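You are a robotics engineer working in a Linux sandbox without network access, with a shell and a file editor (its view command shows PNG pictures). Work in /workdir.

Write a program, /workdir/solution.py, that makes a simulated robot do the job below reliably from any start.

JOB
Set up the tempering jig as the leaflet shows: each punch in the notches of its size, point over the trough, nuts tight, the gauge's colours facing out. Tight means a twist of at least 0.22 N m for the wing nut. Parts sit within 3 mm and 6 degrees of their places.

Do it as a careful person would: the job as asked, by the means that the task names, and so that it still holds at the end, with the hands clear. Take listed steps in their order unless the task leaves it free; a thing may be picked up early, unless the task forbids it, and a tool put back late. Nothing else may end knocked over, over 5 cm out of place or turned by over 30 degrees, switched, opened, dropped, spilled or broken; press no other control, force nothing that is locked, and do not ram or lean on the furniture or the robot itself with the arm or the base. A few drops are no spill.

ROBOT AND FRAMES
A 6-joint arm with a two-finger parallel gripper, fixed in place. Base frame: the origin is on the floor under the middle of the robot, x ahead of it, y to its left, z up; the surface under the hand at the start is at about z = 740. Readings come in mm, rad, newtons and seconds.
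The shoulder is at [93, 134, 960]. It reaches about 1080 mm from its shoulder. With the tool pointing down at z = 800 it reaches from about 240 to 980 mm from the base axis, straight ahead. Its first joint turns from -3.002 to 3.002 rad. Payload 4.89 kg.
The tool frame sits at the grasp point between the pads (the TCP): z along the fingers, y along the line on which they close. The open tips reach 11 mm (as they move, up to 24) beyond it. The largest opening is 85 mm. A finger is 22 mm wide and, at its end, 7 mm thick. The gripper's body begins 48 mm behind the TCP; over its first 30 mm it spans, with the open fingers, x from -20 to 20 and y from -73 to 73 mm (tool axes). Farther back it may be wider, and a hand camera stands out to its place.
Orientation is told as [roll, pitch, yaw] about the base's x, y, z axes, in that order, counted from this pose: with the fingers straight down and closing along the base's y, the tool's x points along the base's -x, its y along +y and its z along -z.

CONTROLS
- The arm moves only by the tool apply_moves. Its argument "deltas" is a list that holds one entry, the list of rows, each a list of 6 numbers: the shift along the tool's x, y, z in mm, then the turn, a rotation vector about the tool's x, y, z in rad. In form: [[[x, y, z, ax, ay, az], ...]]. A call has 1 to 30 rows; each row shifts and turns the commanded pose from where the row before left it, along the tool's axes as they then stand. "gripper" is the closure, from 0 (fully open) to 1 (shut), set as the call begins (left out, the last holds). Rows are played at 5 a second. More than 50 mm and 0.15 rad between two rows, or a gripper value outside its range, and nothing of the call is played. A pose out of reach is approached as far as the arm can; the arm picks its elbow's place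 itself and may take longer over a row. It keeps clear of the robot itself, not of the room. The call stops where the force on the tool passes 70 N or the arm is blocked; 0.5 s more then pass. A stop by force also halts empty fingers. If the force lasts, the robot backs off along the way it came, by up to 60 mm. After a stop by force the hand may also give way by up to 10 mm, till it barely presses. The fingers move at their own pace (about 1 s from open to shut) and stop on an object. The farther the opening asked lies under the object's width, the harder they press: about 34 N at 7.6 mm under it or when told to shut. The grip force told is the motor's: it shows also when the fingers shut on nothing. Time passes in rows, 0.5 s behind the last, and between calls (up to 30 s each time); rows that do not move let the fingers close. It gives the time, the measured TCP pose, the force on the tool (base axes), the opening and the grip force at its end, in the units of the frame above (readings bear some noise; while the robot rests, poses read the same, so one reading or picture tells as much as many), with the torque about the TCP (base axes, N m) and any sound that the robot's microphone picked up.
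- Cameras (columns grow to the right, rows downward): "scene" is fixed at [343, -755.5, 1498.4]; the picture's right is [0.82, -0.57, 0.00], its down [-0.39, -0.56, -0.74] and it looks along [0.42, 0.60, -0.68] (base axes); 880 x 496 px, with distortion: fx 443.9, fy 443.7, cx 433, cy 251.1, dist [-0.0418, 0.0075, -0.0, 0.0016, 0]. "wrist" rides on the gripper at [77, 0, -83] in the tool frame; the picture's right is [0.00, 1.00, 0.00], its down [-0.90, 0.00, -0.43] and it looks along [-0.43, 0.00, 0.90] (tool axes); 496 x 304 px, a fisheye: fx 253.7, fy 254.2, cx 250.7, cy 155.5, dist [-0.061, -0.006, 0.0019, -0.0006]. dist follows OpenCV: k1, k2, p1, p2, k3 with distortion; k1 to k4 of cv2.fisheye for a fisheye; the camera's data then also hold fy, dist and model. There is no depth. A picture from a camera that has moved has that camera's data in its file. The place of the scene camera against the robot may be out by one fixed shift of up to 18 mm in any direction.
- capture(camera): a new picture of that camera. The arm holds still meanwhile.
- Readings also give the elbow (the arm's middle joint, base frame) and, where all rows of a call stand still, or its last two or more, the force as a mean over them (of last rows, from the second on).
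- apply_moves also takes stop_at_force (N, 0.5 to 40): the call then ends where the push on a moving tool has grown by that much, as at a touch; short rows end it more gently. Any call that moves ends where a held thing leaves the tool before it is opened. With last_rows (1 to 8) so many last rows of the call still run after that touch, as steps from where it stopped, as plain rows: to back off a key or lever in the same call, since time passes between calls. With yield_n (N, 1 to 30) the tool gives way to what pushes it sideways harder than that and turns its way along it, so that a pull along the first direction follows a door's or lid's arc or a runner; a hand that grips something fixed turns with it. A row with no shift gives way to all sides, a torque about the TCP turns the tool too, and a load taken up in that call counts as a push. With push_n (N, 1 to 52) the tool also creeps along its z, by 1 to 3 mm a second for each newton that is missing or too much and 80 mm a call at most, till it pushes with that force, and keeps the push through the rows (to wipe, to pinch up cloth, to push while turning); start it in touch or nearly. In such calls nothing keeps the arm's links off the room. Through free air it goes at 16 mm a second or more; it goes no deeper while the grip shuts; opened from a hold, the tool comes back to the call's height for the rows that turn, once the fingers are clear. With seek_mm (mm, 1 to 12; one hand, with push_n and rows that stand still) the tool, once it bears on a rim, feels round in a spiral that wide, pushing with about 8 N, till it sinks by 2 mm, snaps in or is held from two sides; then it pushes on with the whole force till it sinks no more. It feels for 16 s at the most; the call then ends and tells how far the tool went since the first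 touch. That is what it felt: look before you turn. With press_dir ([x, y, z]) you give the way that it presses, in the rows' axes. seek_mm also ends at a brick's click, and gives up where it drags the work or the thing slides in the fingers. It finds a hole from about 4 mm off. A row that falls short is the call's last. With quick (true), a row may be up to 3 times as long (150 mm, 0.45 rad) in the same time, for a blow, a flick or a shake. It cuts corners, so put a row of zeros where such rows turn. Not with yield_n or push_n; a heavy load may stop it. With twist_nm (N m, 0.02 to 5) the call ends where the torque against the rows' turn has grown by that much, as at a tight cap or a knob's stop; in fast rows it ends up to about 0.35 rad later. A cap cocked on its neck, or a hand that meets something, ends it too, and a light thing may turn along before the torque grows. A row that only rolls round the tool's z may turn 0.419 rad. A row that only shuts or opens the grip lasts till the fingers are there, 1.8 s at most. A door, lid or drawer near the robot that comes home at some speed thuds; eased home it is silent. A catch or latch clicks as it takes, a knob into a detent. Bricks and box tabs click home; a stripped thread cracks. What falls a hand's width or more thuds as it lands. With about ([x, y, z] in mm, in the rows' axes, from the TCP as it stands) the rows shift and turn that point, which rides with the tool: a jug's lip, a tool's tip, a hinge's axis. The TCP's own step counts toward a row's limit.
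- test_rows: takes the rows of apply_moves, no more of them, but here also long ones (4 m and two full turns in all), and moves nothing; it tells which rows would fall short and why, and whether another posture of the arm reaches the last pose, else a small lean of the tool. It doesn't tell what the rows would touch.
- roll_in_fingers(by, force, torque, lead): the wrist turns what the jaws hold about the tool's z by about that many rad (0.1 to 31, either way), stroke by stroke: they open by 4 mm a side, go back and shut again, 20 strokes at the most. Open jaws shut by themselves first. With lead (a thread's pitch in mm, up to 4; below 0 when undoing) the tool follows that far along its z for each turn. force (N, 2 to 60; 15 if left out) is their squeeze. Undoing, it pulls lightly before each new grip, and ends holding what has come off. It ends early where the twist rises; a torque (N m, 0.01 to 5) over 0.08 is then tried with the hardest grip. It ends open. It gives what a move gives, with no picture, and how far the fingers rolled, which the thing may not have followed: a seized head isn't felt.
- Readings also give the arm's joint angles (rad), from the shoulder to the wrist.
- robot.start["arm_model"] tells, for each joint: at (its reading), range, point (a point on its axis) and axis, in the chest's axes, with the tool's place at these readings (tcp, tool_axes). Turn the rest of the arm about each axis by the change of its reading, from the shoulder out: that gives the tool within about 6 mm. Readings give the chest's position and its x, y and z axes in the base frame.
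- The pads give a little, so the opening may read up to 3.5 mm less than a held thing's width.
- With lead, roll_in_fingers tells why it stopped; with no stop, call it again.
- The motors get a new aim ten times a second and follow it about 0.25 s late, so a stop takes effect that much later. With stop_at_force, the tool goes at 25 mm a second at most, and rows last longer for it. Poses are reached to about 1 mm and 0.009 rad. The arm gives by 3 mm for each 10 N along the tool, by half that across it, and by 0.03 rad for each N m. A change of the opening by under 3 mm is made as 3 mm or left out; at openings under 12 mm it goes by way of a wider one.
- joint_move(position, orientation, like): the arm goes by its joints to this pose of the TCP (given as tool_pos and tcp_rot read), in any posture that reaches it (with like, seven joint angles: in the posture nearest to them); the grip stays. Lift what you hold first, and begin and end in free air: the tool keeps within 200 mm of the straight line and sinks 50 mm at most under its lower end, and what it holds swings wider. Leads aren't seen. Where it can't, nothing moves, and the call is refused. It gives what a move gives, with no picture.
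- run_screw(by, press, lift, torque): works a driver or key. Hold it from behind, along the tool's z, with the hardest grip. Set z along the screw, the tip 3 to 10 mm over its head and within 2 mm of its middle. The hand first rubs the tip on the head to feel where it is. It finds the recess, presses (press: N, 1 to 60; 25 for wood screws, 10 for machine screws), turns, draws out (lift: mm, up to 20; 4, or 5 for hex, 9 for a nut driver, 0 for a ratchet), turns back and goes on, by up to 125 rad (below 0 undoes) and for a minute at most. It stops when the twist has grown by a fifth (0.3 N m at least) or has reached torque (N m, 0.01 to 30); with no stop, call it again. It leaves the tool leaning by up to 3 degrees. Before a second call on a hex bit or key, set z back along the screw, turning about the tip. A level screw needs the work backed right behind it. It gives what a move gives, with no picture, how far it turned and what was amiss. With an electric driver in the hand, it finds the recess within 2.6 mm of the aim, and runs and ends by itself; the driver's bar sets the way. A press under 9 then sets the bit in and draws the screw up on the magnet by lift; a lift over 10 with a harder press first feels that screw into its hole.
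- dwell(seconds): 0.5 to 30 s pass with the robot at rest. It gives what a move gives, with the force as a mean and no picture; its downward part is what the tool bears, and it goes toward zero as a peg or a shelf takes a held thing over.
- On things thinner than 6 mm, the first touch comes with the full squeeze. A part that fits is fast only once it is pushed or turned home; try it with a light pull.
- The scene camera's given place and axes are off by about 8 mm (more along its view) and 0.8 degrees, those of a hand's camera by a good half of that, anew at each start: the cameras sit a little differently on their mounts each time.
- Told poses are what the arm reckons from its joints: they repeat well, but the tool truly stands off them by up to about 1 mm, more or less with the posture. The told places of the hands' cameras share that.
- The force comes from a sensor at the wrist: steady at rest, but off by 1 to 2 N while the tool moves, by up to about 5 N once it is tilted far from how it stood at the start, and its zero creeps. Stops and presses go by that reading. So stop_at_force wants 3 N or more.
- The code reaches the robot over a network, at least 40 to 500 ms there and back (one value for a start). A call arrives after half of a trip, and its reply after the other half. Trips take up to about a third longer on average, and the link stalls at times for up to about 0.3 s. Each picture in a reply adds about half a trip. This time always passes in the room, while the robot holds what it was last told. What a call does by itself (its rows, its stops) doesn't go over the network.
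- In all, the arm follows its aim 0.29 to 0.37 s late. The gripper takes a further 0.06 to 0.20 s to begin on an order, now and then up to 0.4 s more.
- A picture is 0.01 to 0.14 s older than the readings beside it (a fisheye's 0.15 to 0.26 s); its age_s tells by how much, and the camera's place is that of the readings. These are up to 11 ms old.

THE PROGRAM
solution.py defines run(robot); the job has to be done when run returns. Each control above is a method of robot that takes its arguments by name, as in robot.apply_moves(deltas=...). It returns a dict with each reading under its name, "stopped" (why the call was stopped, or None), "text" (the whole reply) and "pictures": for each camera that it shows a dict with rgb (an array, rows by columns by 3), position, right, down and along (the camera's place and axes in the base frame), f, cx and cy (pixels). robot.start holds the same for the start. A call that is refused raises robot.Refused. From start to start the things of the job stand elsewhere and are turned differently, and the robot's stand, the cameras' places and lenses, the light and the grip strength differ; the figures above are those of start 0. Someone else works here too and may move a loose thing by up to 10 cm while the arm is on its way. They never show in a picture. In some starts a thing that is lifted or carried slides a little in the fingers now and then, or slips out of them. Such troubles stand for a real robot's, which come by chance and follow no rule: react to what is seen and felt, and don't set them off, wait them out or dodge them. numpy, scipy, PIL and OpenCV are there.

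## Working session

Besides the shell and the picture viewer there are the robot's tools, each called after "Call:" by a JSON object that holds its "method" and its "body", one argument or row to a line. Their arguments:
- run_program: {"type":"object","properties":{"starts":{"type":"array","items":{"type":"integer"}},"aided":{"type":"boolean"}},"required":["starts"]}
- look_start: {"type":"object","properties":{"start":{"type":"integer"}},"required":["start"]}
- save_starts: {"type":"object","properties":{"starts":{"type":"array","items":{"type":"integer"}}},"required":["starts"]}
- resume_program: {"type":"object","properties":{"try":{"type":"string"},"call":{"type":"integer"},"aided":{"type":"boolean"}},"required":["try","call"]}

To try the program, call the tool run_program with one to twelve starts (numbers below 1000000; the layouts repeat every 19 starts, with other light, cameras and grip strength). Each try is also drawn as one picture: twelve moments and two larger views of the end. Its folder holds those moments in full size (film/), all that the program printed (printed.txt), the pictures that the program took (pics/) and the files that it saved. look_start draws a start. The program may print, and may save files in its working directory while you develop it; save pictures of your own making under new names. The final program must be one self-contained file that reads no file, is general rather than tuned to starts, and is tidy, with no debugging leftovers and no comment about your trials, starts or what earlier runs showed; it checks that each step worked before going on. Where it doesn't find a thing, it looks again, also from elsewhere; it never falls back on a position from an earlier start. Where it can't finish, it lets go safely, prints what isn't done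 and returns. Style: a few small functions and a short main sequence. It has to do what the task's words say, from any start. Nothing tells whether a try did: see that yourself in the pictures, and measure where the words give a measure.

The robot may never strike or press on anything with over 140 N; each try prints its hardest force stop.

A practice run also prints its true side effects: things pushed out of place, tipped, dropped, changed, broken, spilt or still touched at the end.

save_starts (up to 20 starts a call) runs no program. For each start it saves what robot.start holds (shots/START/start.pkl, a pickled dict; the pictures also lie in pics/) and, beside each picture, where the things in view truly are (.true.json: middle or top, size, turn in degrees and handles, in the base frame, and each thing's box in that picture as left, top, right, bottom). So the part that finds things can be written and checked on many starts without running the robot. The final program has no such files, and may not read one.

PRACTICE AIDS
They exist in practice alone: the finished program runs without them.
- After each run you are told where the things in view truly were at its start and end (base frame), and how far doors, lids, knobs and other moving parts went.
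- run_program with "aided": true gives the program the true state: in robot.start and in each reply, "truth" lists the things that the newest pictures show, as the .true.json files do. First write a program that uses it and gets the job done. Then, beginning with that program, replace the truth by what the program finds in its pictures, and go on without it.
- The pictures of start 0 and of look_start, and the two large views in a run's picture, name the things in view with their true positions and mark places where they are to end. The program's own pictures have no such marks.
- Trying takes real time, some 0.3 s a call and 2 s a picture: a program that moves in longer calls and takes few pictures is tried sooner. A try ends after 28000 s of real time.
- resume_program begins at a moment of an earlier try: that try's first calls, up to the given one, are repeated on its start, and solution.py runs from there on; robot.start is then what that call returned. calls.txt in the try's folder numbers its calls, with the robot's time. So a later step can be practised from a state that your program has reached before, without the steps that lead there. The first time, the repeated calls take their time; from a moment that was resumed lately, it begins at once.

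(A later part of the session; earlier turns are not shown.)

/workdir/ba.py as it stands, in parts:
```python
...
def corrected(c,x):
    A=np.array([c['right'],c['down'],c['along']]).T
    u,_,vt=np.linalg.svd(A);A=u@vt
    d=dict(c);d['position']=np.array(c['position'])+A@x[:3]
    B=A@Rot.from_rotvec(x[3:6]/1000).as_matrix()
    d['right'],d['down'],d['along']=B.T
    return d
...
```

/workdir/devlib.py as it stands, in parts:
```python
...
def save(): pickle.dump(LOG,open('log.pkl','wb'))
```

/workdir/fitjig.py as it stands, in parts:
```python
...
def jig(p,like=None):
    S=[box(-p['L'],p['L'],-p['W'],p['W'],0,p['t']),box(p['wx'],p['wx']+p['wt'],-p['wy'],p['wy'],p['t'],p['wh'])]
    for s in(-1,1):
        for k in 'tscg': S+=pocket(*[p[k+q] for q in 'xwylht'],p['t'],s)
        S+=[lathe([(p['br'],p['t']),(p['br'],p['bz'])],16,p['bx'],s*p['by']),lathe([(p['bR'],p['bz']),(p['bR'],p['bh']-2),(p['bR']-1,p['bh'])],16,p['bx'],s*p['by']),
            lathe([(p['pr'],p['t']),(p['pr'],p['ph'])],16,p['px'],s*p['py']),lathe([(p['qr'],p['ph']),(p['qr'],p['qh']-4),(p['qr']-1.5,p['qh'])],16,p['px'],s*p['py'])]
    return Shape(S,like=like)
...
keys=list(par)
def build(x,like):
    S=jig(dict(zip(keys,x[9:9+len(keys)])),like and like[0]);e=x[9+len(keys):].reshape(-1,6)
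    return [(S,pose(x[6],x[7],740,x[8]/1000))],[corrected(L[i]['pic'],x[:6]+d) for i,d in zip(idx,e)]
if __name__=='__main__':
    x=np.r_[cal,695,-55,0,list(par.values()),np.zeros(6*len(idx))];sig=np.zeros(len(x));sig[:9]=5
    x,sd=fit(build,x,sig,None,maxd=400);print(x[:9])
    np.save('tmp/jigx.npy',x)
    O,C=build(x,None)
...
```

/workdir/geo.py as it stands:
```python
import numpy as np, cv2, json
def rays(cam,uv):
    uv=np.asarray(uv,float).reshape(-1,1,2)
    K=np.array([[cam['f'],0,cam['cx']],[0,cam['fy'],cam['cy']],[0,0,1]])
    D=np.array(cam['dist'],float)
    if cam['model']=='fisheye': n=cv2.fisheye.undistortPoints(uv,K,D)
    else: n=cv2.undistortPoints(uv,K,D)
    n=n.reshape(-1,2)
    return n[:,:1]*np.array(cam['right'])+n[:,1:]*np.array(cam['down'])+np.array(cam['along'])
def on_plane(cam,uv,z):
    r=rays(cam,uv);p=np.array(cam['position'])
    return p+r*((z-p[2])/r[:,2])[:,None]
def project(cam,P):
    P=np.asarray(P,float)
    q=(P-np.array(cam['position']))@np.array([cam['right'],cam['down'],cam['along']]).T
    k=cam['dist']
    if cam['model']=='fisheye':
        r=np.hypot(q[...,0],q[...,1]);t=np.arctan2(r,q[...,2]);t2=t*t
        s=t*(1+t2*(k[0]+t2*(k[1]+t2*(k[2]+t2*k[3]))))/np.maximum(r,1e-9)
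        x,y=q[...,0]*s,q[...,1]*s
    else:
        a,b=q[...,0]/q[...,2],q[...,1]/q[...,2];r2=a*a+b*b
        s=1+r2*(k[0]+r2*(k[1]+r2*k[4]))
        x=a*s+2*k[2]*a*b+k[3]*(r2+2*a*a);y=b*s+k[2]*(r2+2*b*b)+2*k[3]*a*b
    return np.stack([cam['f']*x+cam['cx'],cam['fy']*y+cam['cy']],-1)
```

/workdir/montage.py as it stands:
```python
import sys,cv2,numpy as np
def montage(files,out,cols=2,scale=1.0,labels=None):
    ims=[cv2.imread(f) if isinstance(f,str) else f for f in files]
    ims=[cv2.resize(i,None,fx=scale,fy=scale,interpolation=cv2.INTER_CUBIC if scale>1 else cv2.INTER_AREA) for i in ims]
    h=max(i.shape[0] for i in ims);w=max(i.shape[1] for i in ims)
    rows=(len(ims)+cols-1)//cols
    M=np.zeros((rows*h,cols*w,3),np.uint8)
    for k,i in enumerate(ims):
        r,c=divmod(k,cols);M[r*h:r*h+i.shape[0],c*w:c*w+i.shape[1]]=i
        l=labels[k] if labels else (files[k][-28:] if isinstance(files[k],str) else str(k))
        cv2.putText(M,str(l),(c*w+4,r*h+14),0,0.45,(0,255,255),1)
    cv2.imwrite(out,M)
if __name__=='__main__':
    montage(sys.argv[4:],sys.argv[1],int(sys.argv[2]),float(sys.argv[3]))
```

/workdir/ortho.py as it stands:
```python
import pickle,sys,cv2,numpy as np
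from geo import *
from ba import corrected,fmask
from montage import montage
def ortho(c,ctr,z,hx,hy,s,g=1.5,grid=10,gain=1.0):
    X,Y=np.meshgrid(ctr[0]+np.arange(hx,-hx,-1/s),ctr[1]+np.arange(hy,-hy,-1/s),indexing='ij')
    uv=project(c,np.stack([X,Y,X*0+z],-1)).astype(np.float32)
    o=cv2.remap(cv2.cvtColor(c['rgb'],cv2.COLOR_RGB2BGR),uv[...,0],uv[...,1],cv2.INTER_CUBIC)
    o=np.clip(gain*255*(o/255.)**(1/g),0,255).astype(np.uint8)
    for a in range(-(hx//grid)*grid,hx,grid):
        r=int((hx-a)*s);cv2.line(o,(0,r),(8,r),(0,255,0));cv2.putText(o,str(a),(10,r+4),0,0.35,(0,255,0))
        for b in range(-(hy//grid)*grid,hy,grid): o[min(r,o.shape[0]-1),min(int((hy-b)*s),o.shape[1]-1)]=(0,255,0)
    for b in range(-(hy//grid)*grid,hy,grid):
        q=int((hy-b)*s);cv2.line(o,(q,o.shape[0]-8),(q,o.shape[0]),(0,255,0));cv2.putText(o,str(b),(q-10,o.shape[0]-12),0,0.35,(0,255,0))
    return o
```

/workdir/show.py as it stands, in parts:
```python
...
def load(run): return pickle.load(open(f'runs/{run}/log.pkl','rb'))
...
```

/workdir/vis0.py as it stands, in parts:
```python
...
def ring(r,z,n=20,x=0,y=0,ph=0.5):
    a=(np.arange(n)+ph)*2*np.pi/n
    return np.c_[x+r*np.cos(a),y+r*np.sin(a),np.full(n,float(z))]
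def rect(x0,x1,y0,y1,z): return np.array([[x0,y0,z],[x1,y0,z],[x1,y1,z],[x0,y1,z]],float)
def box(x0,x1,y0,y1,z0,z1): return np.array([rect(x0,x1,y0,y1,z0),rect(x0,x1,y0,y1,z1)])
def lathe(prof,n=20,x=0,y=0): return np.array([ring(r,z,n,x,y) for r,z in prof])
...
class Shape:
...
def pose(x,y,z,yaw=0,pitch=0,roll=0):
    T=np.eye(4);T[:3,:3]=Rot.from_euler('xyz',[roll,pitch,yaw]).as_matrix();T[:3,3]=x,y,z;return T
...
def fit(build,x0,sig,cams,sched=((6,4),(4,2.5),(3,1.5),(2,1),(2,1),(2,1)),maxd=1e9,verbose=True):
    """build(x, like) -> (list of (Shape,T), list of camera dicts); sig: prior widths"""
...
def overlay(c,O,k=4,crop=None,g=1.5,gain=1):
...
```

View /workdir/tmp/a.png

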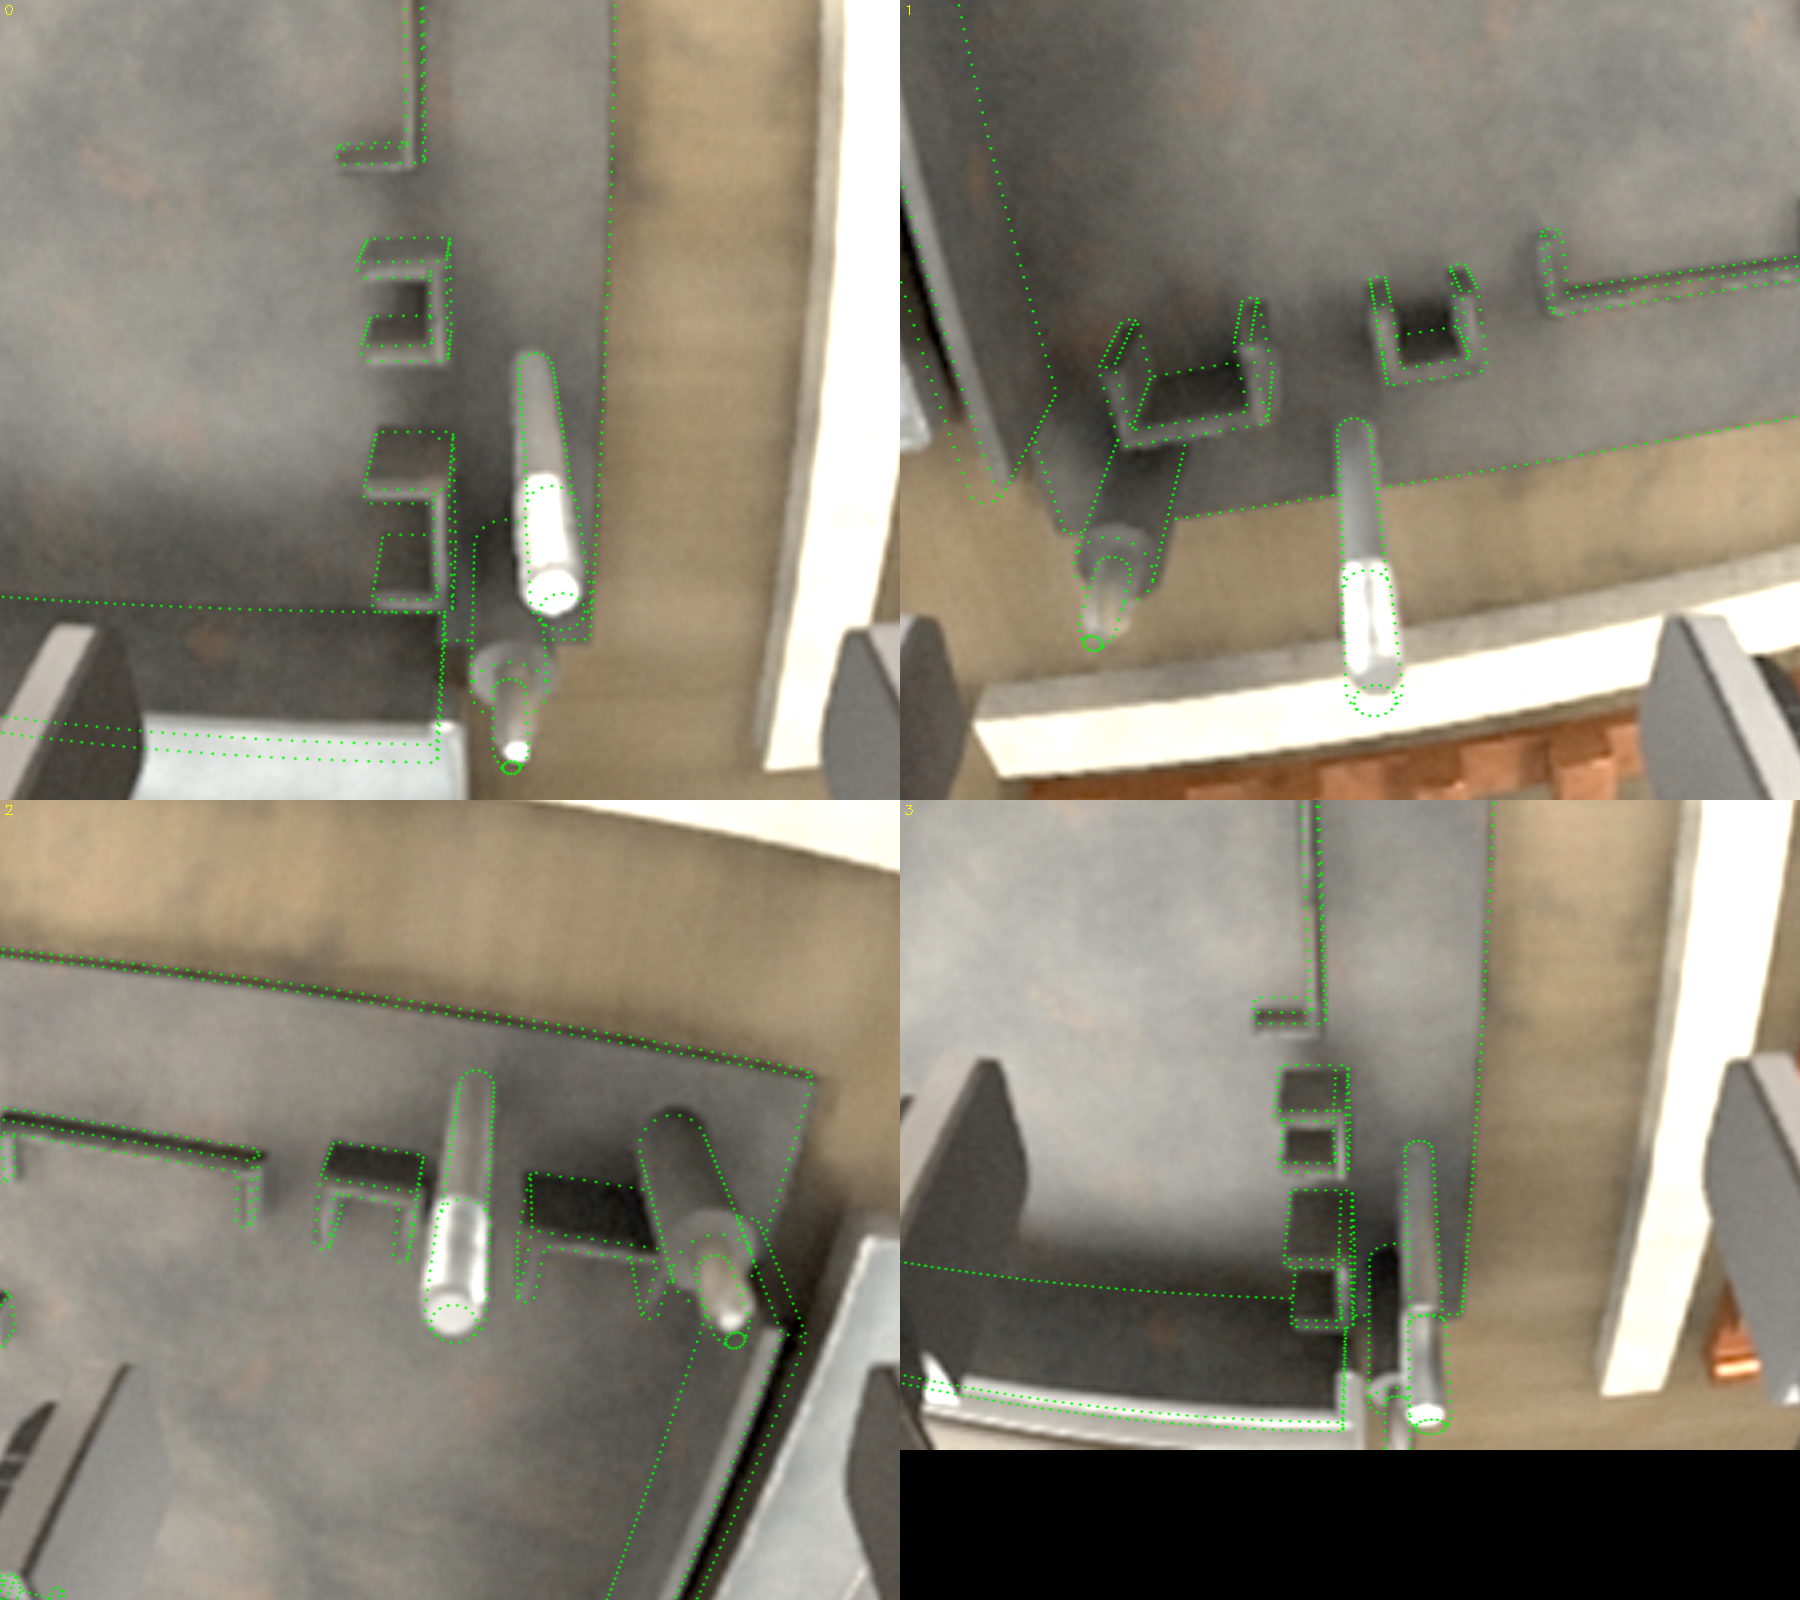

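```bash
cd /workdir; cat > tmp/f2.py <<'E'
import sys;sys.path.insert(0,'.')
from fitjig import *
x=np.load('tmp/jigx.npy');n=len(keys)
for k,v in dict(bh=87,bz=60.5,ph=53,qh=72,wh=46,wx=90,wt=4,t=6,bR=4,br=3.7).items(): x[9+keys.index(k)]=v
sig=np.zeros(len(x));sig[:9]=5;sig[9:9+n]=2;sig[9+keys.index('L')]=0;sig[9+keys.index('W')]=0
x,sd=fit(build,x,sig,None,maxd=400,sched=((5,3),(4,2),(3,1.5),(3,1.5),(2,1),(2,1),(2,1),(2,.7),(2,.7)));print(x[:9],sd[:9])
print({k:round(float(v),2) for k,v in zip(keys,x[9:])})
sig[9+n:]=np.tile([.3,.3,.3,1,1,1],len(idx))
x,sd=fit(build,x,sig,None,maxd=400,sched=((2,1),(2,.7),(2,.7)));print(x[:9],sd[:9])
print({k:round(float(v),2) for k,v in zip(keys,x[9:])});print(x[9+n:].reshape(-1,6))
np.save('tmp/jigx2.npy',x)
O,C=build(x,None)
montage([overlay(C[i],O,4,(p,900,700),gain=1.4) for i,p in ((8,(725,65,765)),(9,(725,65,765)),(14,(725,-175,765)),(6,(635,35,745)))],'tmp/a.png',2)
E
time python3 tmp/f2.py
```

```text
n 28020 inl 0.51 med 0.809
n 27881 inl 0.669 med 0.5
n 27935 inl 0.697 med 0.407
n 28383 inl 0.705 med 0.392
n 28385 inl 0.705 med 0.37
n 28367 inl 0.704 med 0.361
n 28362 inl 0.704 med 0.359
n 28355 inl 0.705 med 0.356
n 28349 inl 0.704 med 0.355
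[  2.47  -3.83   7.25   4.13   4.55   5.38 696.85 -54.8   -0.35] [0.03 0.04 0.06 0.17 0.13 0.09 0.02 0.01 0.09]
{'t': 5.45, 'L': 100.0, 'W': 150.0, 'tx': -43.88, 'tw': 29.23, 'ty': 111.41, 'tl': 12.6, 'th': 10.82, 'tt': 1.36, 'sx': 12.44, 'sw': 5.84, 'sy': 115.46, 'sl': 11.61, 'sh': 21.97, 'st': 4.14, 'cx': 56.39, 'cw': 10.4, 'cy': 115.49, 'cl': 11.65, 'ch': 30.0, 'ct': 4.1, 'gx': -87.66, 'gw': 6.63, 'gy': 60.62, 'gl': 7.72, 'gh': 15.23, 'gt': 3.7, 'wx': 87.11, 'wt': 4.1, 'wy': 114.75, 'wh': 46.62, 'bx': 29.38, 'by': 135.0, 'br': 3.97, 'bh': 85.13, 'bz': 60.48, 'bR': 4.2, 'px': 71.19, 'py': 130.98, 'pr': 7.71, 'ph': 50.25, 'qr': 3.41, 'qh': 71.15}
n 28248 inl 0.705 med 0.356
n 28321 inl 0.715 med 0.31
n 28313 inl 0.715 med 0.306
[  2.46  -3.91   7.05   3.8    4.52   5.74 696.74 -54.79  -0.63] [0.1  0.1  0.11 0.35 0.37 0.51 0.08 0.08 0.53]
{'t': 5.51, 'L': 100.0, 'W': 150.0, 'tx': -43.99, 'tw': 29.29, 'ty': 111.5, 'tl': 12.57, 'th': 10.86, 'tt': 1.17, 'sx': 12.5, 'sw': 5.83, 'sy': 115.6, 'sl': 11.62, 'sh': 21.76, 'st': 4.19, 'cx': 56.52, 'cw': 10.38, 'cy': 115.6, 'cl': 11.7, 'ch': 29.87, 'ct': 4.16, 'gx': -87.67, 'gw': 6.57, 'gy': 60.67, 'gl': 7.75, 'gh': 15.13, 'gt': 3.76, 'wx': 87.37, 'wt': 4.12, 'wy': 114.83, 'wh': 46.34, 'bx': 29.46, 'by': 135.11, 'br': 4.01, 'bh': 85.11, 'bz': 60.47, 'bR': 4.22, 'px': 71.4, 'py': 131.1, 'pr': 7.76, 'ph': 50.23, 'qr': 3.45, 'qh': 70.9}
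[[ 0.17 -0.14 -0.16  0.46  0.56 -0.16]
 [ 0.17 -0.08 -0.35 -0.87  0.9   0.21]
 [ 0.    0.05 -0.32 -0.08  0.16 -0.82]
 [-0.19  0.   -0.13 -0.45 -0.1  -1.26]
 [-0.12  0.13 -0.09  0.17  0.61  0.68]
 [ 0.15 -0.07  0.24  0.77 -0.26 -0.27]
 [ 0.16 -0.03  0.5  -0.37  0.61  1.65]
 [ 0.01 -0.27  0.09  0.4  -0.28 -0.46]
 [ 0.07  0.15  0.12  0.2  -0.55 -0.68]
 [-0.15 -0.03  0.12  0.01  0.16  1.96]
 [ 0.04 -0.01 -0.02  0.54 -0.12 -0.49]
 [-0.15 -0.16  0.21  0.66  0.09  0.26]
 [ 0.14 -0.12  0.13  0.36  0.23  0.03]
 [-0.12 -0.05  0.1  -0.09 -0.05 -1.35]
 [-0.04 -0.15  0.08  0.03 -0.25  0.66]
 [-0.3  -0.21  0.17  0.34  0.87  0.11]
 [ 0.03  0.03 -0.02 -0.34  0.11 -1.04]
 [ 0.08 -0.08 -0.16  0.13  0.16 -0.91]
 [-0.04  0.13  0.12 -0.66  0.47  0.61]
 [ 0.35 -0.07  0.68  0.3  -0.49 -1.77]
 [-0.43 -0.03 -0.01  0.16 -0.74  0.68]
 [-0.15  0.25 -0.27 -0.47 -0.75  0.7 ]
 [-0.18  0.26 -0.32 -0.32 -0.32  0.58]
 [ 0.26  0.26 -0.42  0.52 -0.49 -0.64]
 [ 0.23  0.24 -0.31 -1.42 -0.53  1.75]]
real	0m17.096s
user	0m22.466s
sys	0m1.081s
```

View /workdir/tmp/a.png

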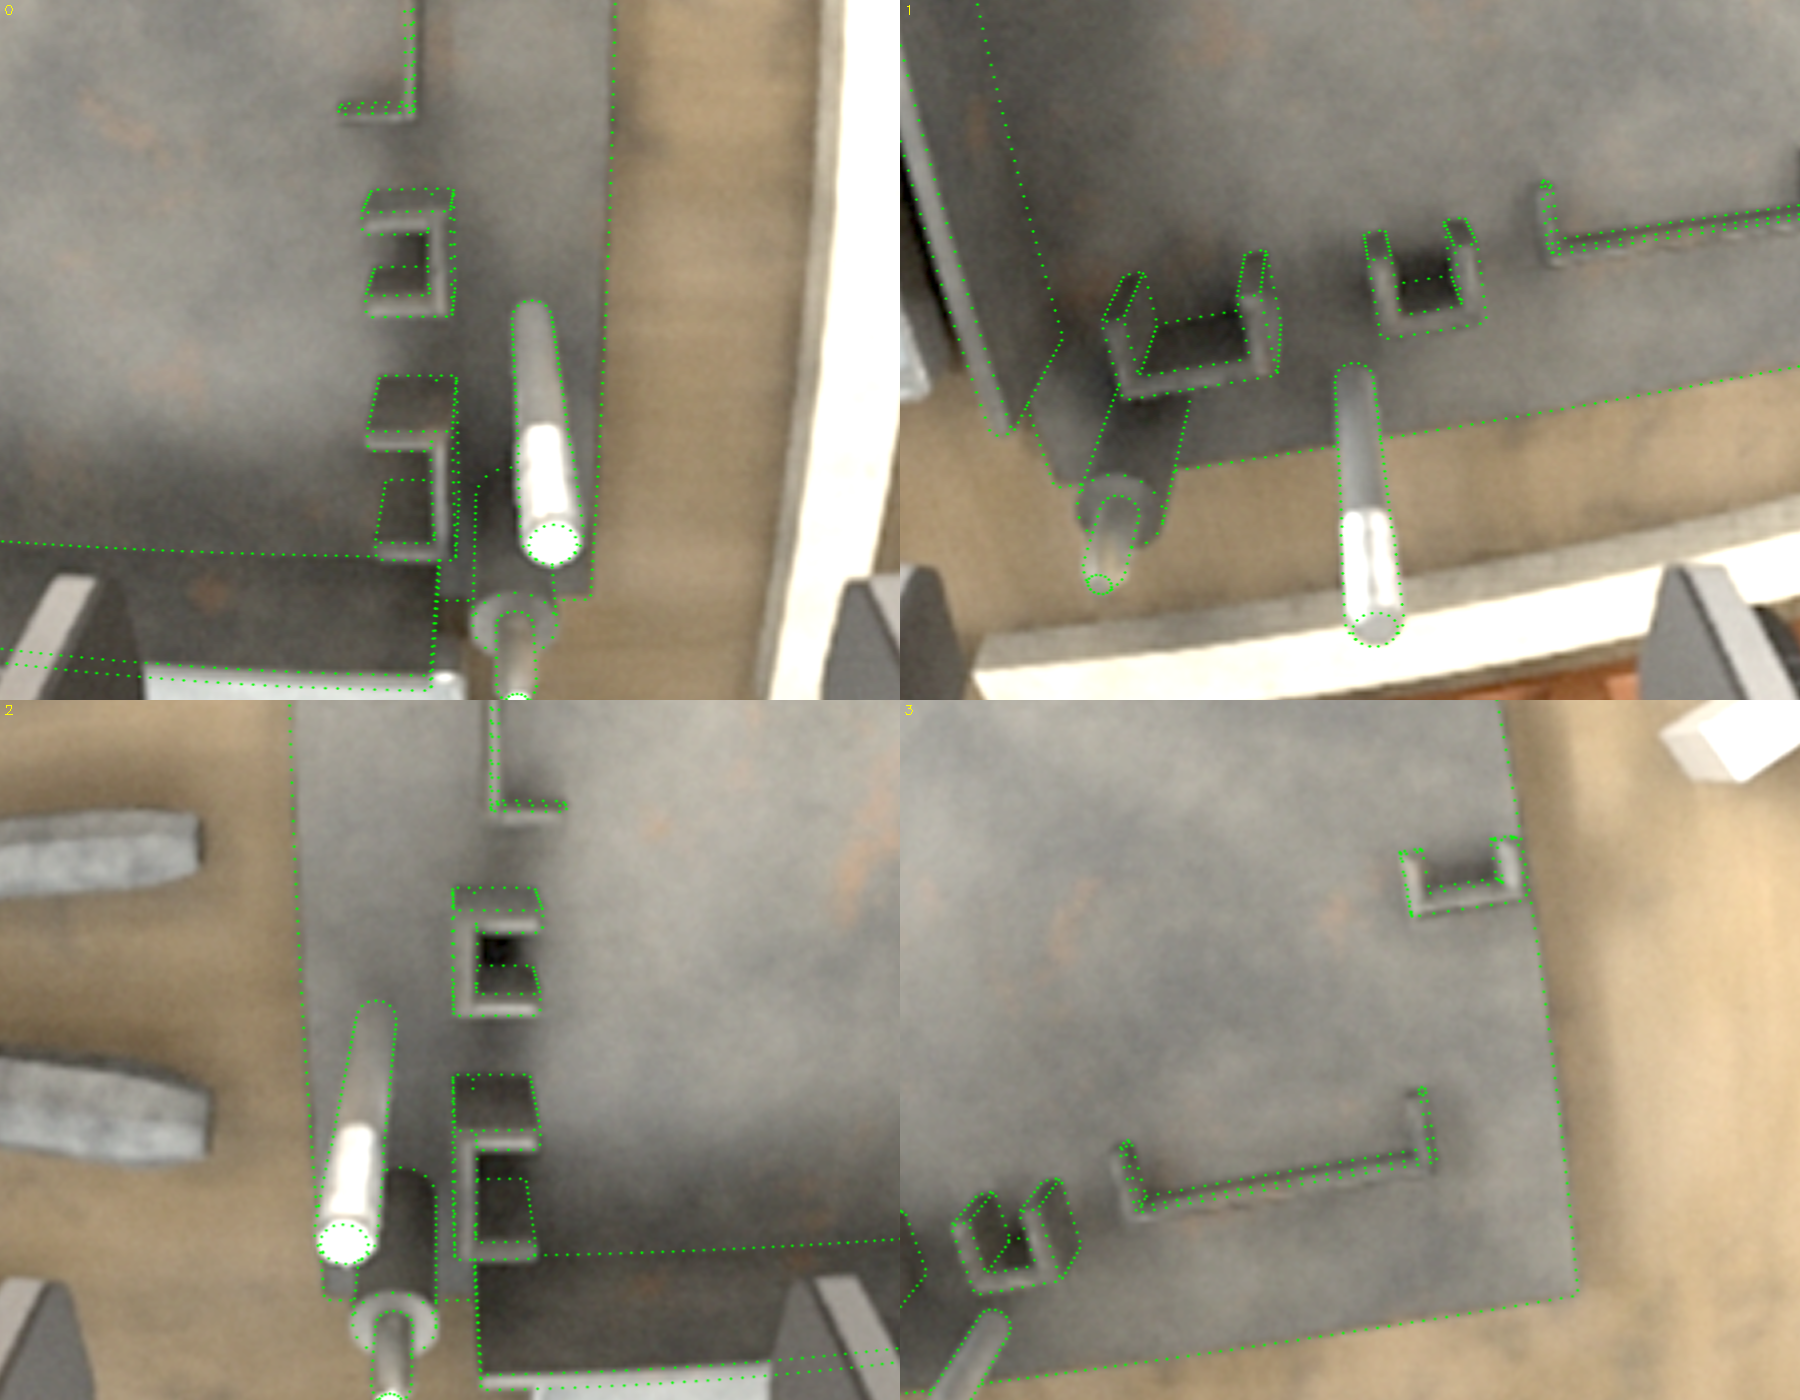

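```bash
cd /workdir; python3 - <<'E'
from ortho import *
L=pickle.load(open('runs/005_start0/log.pkl','rb'));x=np.load('tmp/jigx2.npy')[:6];np.save('runs/005_start0/cal.npy',x)
C=[corrected(l['pic'],x) for l in L]
def rot(o): return o
montage([ortho(C[38],(720,191),759,125,30,4.),ortho(C[39],(720,191),759,125,30,4.),ortho(C[38],(711,250),775,125,30,4.),ortho(C[41],(711,250),775,125,30,4.),
 ortho(C[32],(640,-309),751,80,25,6.),ortho(C[23],(379,-166),750,80,45,6.)][:4]+[np.vstack([ortho(C[29],(632,-460),746,40,40,6.),ortho(C[30],(632,-460),746,40,40,6.)]),np.vstack([ortho(C[26],(497,-440),752,40,40,6.),ortho(C[27],(497,-440),752,40,40,6.)])],'tmp/a.png',6,0.7)
ims=[ortho(C[38],(720,191),759,125,25,4.),ortho(C[39],(720,191),759,125,25,4.),ortho(C[38],(711,250),775,125,25,4.),ortho(C[41],(711,250),775,125,25,4.)]
b=[np.vstack([ortho(C[29],(632,-460),746,40,40,6.25),ortho(C[30],(632,-460),746,40,40,6.25)]),np.vstack([ortho(C[26],(497,-440),752,40,40,6.25),ortho(C[27],(497,-440),752,40,40,6.25)])]
cv2.imwrite('tmp/a.png',np.hstack([i[:1000] for i in ims+b]))
ims=[ortho(C[42],(603,325),746,160,25,3.),ortho(C[44],(810,440),752,160,70,3.),ortho(C[34],(841,-45),757,160,130,3.),ortho(C[31],(640,-309),751,160,80,3.)]
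cv2.imwrite('tmp/b.png',np.hstack([i[:960] for i in ims]))
E
```

```text
(no output)
```

View /workdir/tmp/a.png

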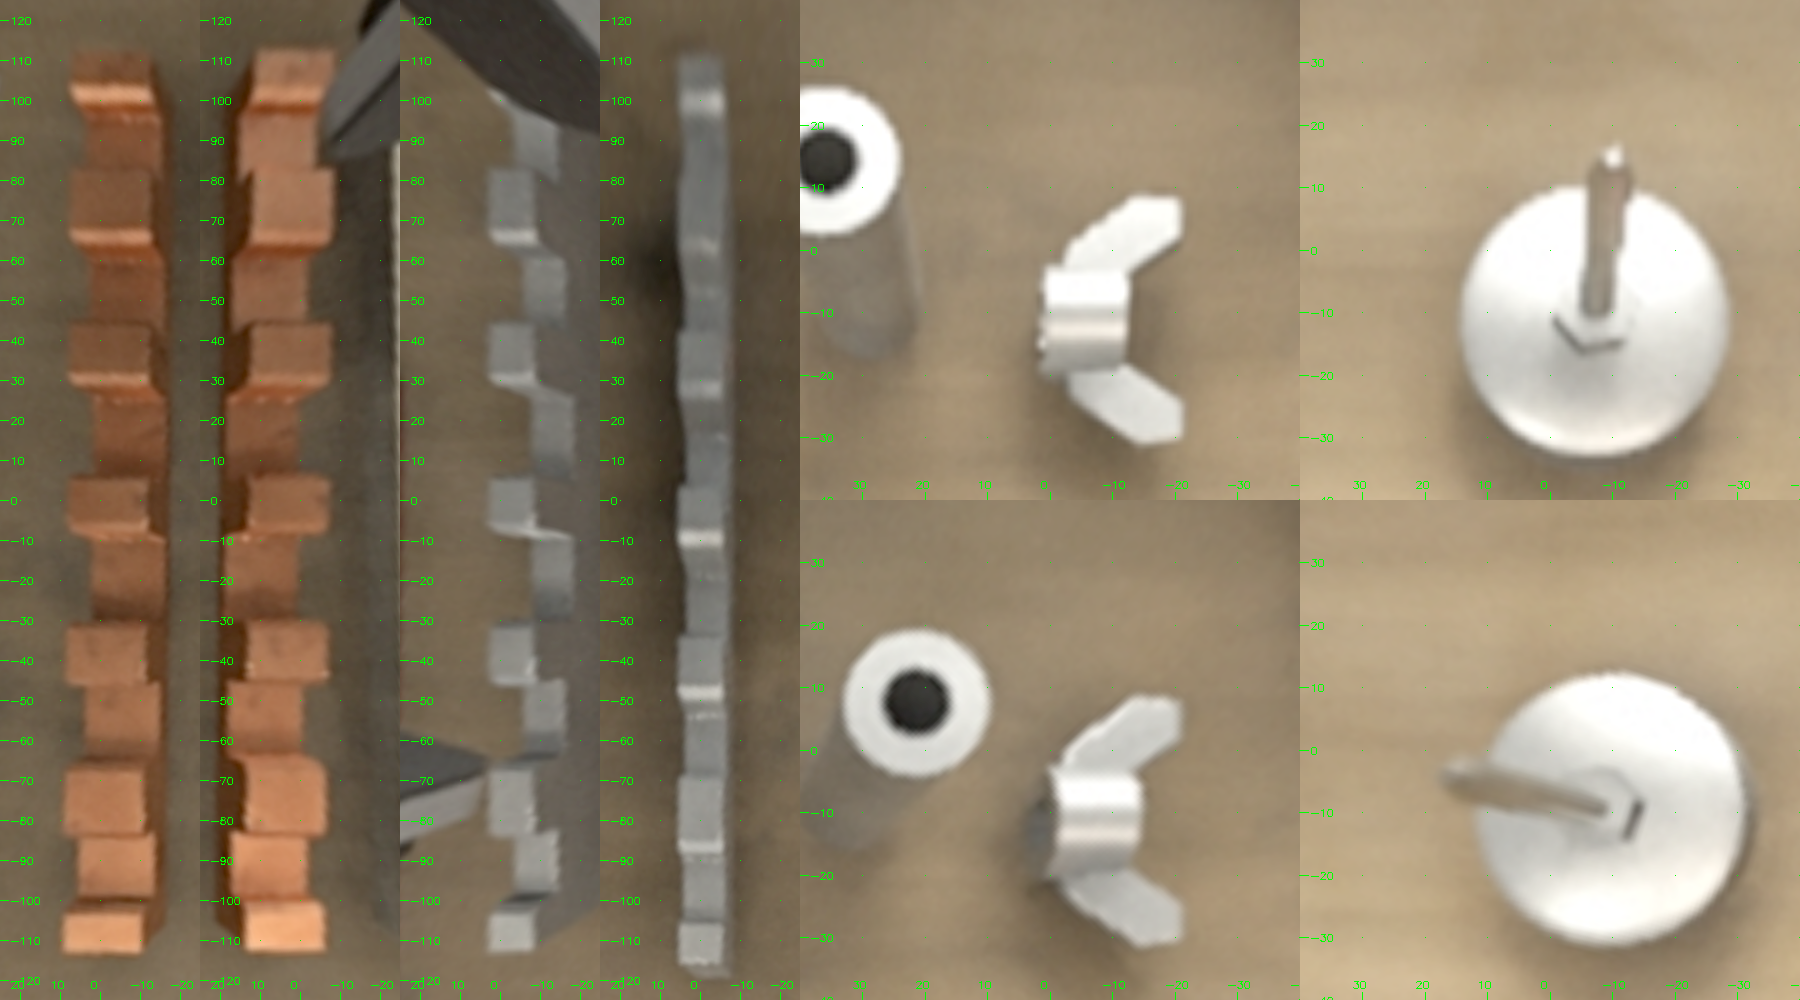

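View /workdir/tmp/b.png

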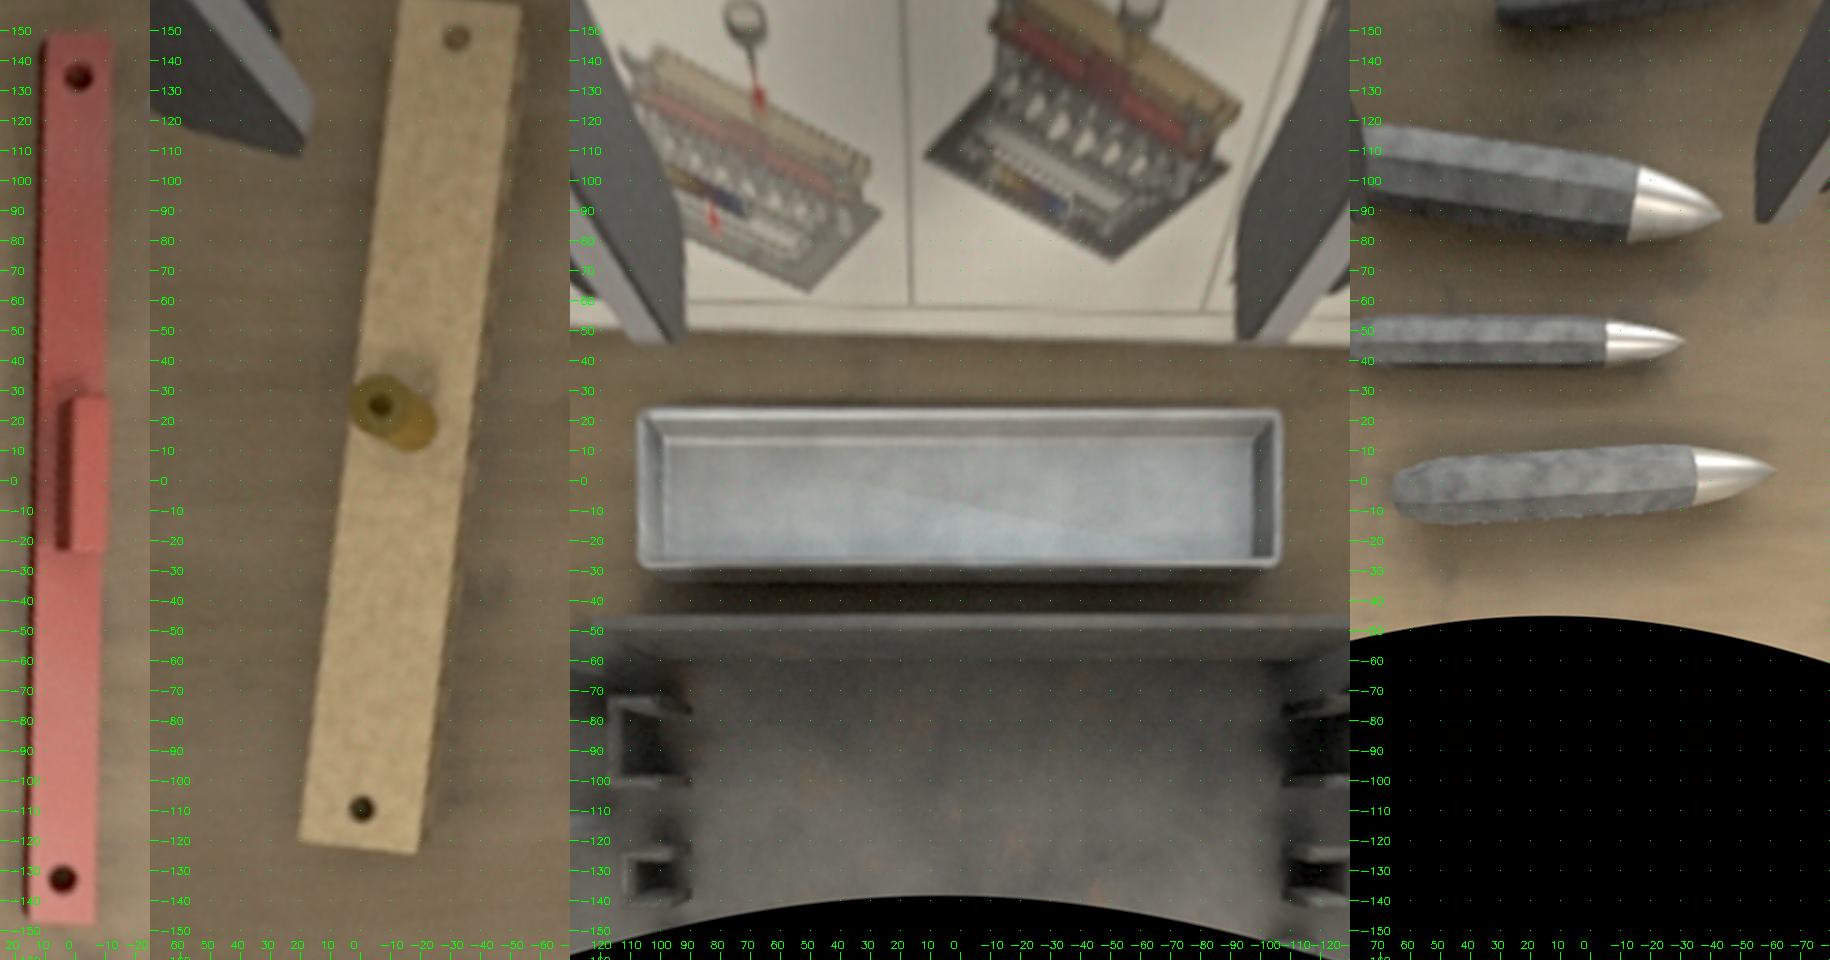

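```bash
cd /workdir; cat > fitparts.py <<'E'
from vis0 import *
import fitjig as J
L=J.L
def prism(poly,y0,y1): return np.array([[(a,y,b) for a,b in poly] for y in (y0,y1)],float)
def comb(w,h,p):
    c=[-p['n3'],-p['n2'],-p['n1'],p['n1'],p['n2'],p['n3']];d=[16,19,22,22,19,16];S=[];x=-115;k=p['cham'];lo=h-(22-p['up'])-0.01
    for i in range(7):
        x1=c[i]-d[i]/2-p['gap'] if i<6 else 115
        S.append(prism([(x,0),(x1,0)]+([(x1,h-k),(x1-k*p['cw'],h)] if i<6 else [(x1,h)])+([(x+k*p['cw'],h),(x,h-k)] if i else [(x,h)]),-w/2,w/2))
        if i<6:
            x=c[i]+d[i]/2+p['gap'];S.append(box(x1,x,-w/2,w/2,0,h-(d[i]-p['up'])))
    return S
def punch(d,l,p):
    r=d/2/np.cos(np.pi/8);R=lambda r,x:ring(r,x,8)[:,[2,0,1]]+[0,0,d/2]
    return [np.array([R(r*p['pe'],-l/2),R(r,-l/2+p['pb']),R(r,l/2-p['pt']-p['pu']),R(r*p['pv'],l/2-p['pt'])]),
            np.array([ring(q,x,12)[:,[2,0,1]]+[0,0,d/2] for q,x in((d/2*p['pw'],l/2-p['pt']),(d/2*p['pm'],l/2-p['pt']/2),(p['pz'],l/2))])]
UP=np.array([0,0,1.])
def nut(p):
    w=[(p['w0'],p['w1']),(p['w2'],p['w3']),(p['w2'],p['w4']),(p['w5'],p['w4']),(p['w0'],p['w6'])]
    return [lathe([(p['nr'],0),(p['nR'],p['nh'])],16)]+[prism([(s*a,b) for a,b in w],-p['wt'],p['wt']) for s in(-1,1)]
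par=dict(n1=18.5,n2=55.5,n3=92.5,gap=.5,cham=2.5,cw=1,up=8,pe=.7,pb=12,pt=27,pu=8,pv=.88,pw=.85,pm=.55,pz=.7,
 bt=6,bl=25,bw=5,bh=135,br=4.5,bH=22,hr=4.5,sr=4.5,cR=11.5,ch=9,sR=9,sh=43,
 ol=144,ow=20,ot=12,oh=131,orr=4,oR=9,oH=32,oi=3.5,gl=60,gw=6,gh=24,tl=110,tw=27,th=17,tt=2,
 dR=22,dh=12,hR=6,hh=16,st=2.8,sl=55,
 nr=8.5,nR=8,nh=13,w0=7,w1=3,w2=20,w3=14,w4=21,w5=15,w6=13,wt=2,jz=3)
def shapes(p):
    return dict(brick=([box(-115,115,-10,10,0,16)],()),copper=(comb(20,19,p),()),steel=(comb(11,35,p),()),
     S=(punch(16,120,p),()),M=(punch(19,125,p),()),L=(punch(22,130,p),()),
     bar=([box(-150,150,-11,11,0,p['bt']),box(-p['bl'],p['bl'],-p['bw'],p['bw'],p['bt'],p['bH'])],[(ring(p['br'],p['bt'],12,s*p['bh']),UP) for s in(-1,1)]),
     collar=([lathe([(p['cR'],0),(p['cR'],p['ch'])],24)],[(ring(p['hr'],p['ch'],12),UP)]),
     sleeve=([lathe([(p['sR'],0),(p['sR'],p['sh'])],24)],[(ring(p['sr'],p['sh'],12),UP)]),
     board=([box(-p['ol'],p['ol'],-p['ow'],p['ow'],0,p['ot']),lathe([(p['oR'],p['ot']),(p['oR'],p['oH'])])],[(ring(p['orr'],p['ot'],12,s*p['oh']),UP) for s in(-1,1)]+[(ring(p['oi'],p['oH'],12),UP)]),
     gauge=([box(-p['gl'],p['gl'],-p['gw'],p['gw'],0,p['gh'])],()),
     trough=([box(-p['tl'],p['tl'],-p['tw'],p['tw'],0,p['th'])],[(rect(-p['tl']+p['tt'],p['tl']-p['tt'],-p['tw']+p['tt'],p['tw']-p['tt'],p['th']),UP)]),
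     thermo=([lathe([(p['dR'],0),(p['dR'],p['dh'])],28),lathe([(p['hR'],p['dh']),(p['hR'],p['hh'])],12),lathe([(p['st'],p['hh']),(p['st'],p['sl']-3),(p['st']-1.5,p['sl'])],12)],()),
     nut=(nut(p),()))
D=np.pi/180
objs=[('brick',719,150,1),('copper',720,191,-1),('steel',711,250,0),('S',817,-335,-82),('M',379,-166,22),('L',740,-291,-98),('L',640,-309,-86),('S',689,-284,-90),('bar',603,325,179),('collar',542,-333,0),('collar',515,-197,0),('sleeve',628,-430,0),
 ('board',828,424,-7),('gauge',519,-24,32),('trough',841,-45,90),('thermo',487,-447,0),('nut',622,-460,0)]
keys=list(par);jk=J.keys;idx=list(range(len(L)))
def build(x,like):
    p=dict(zip(keys,x[9:]));o=9+len(keys);jp=dict(zip(jk,x[o:]));o+=len(jk)
    O=[(J.jig(jp,like and like[0]),pose(x[6],x[7],740+p['jz'],x[8]/1000))];sh=shapes(p)
    for k,ob in enumerate(objs):
        q=x[o+6*k:o+6*k+6];T=pose(*q[:3],*(q[3:]/100))
        if ob[0]=='nut': T=T@pose(0,0,0,np.pi/2,0,0)@pose(0,0,0,0,0,np.pi/2)
        key=(ob[0],k,tuple(x[9:9+len(keys)]),id(like[k+1].e) if like else None)
        O.append((Shape(*sh[ob[0]],like=like and like[k+1]),T))
    return O,[corrected(L[i]['pic'],x[:6]) for i in idx]
if __name__=='__main__':
    j=np.load('tmp/jigx2.npy');j[9+jk.index('tt')]=3;j[9+jk.index('tw')]=27.6;j[9+jk.index('ty')]=110.6
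    j[:3]+=3*np.array([0,-.43,-.9])
    Q=[[o[1],o[2],740,o[3]*D*100,0,0] for o in objs];Q[-1][2:4]=748,-90*D*100
    x=np.r_[j[:9],list(par.values()),j[9:9+len(jk)],np.ravel(Q)]
    np.save('tmp/px.npy',x)
    O,C=build(x,None)
    montage([overlay(C[i],O,1.85) for i in (17,26,29,44)],'tmp/a.png',2)
E
python3 fitparts.py
```

```text
(no output)
```

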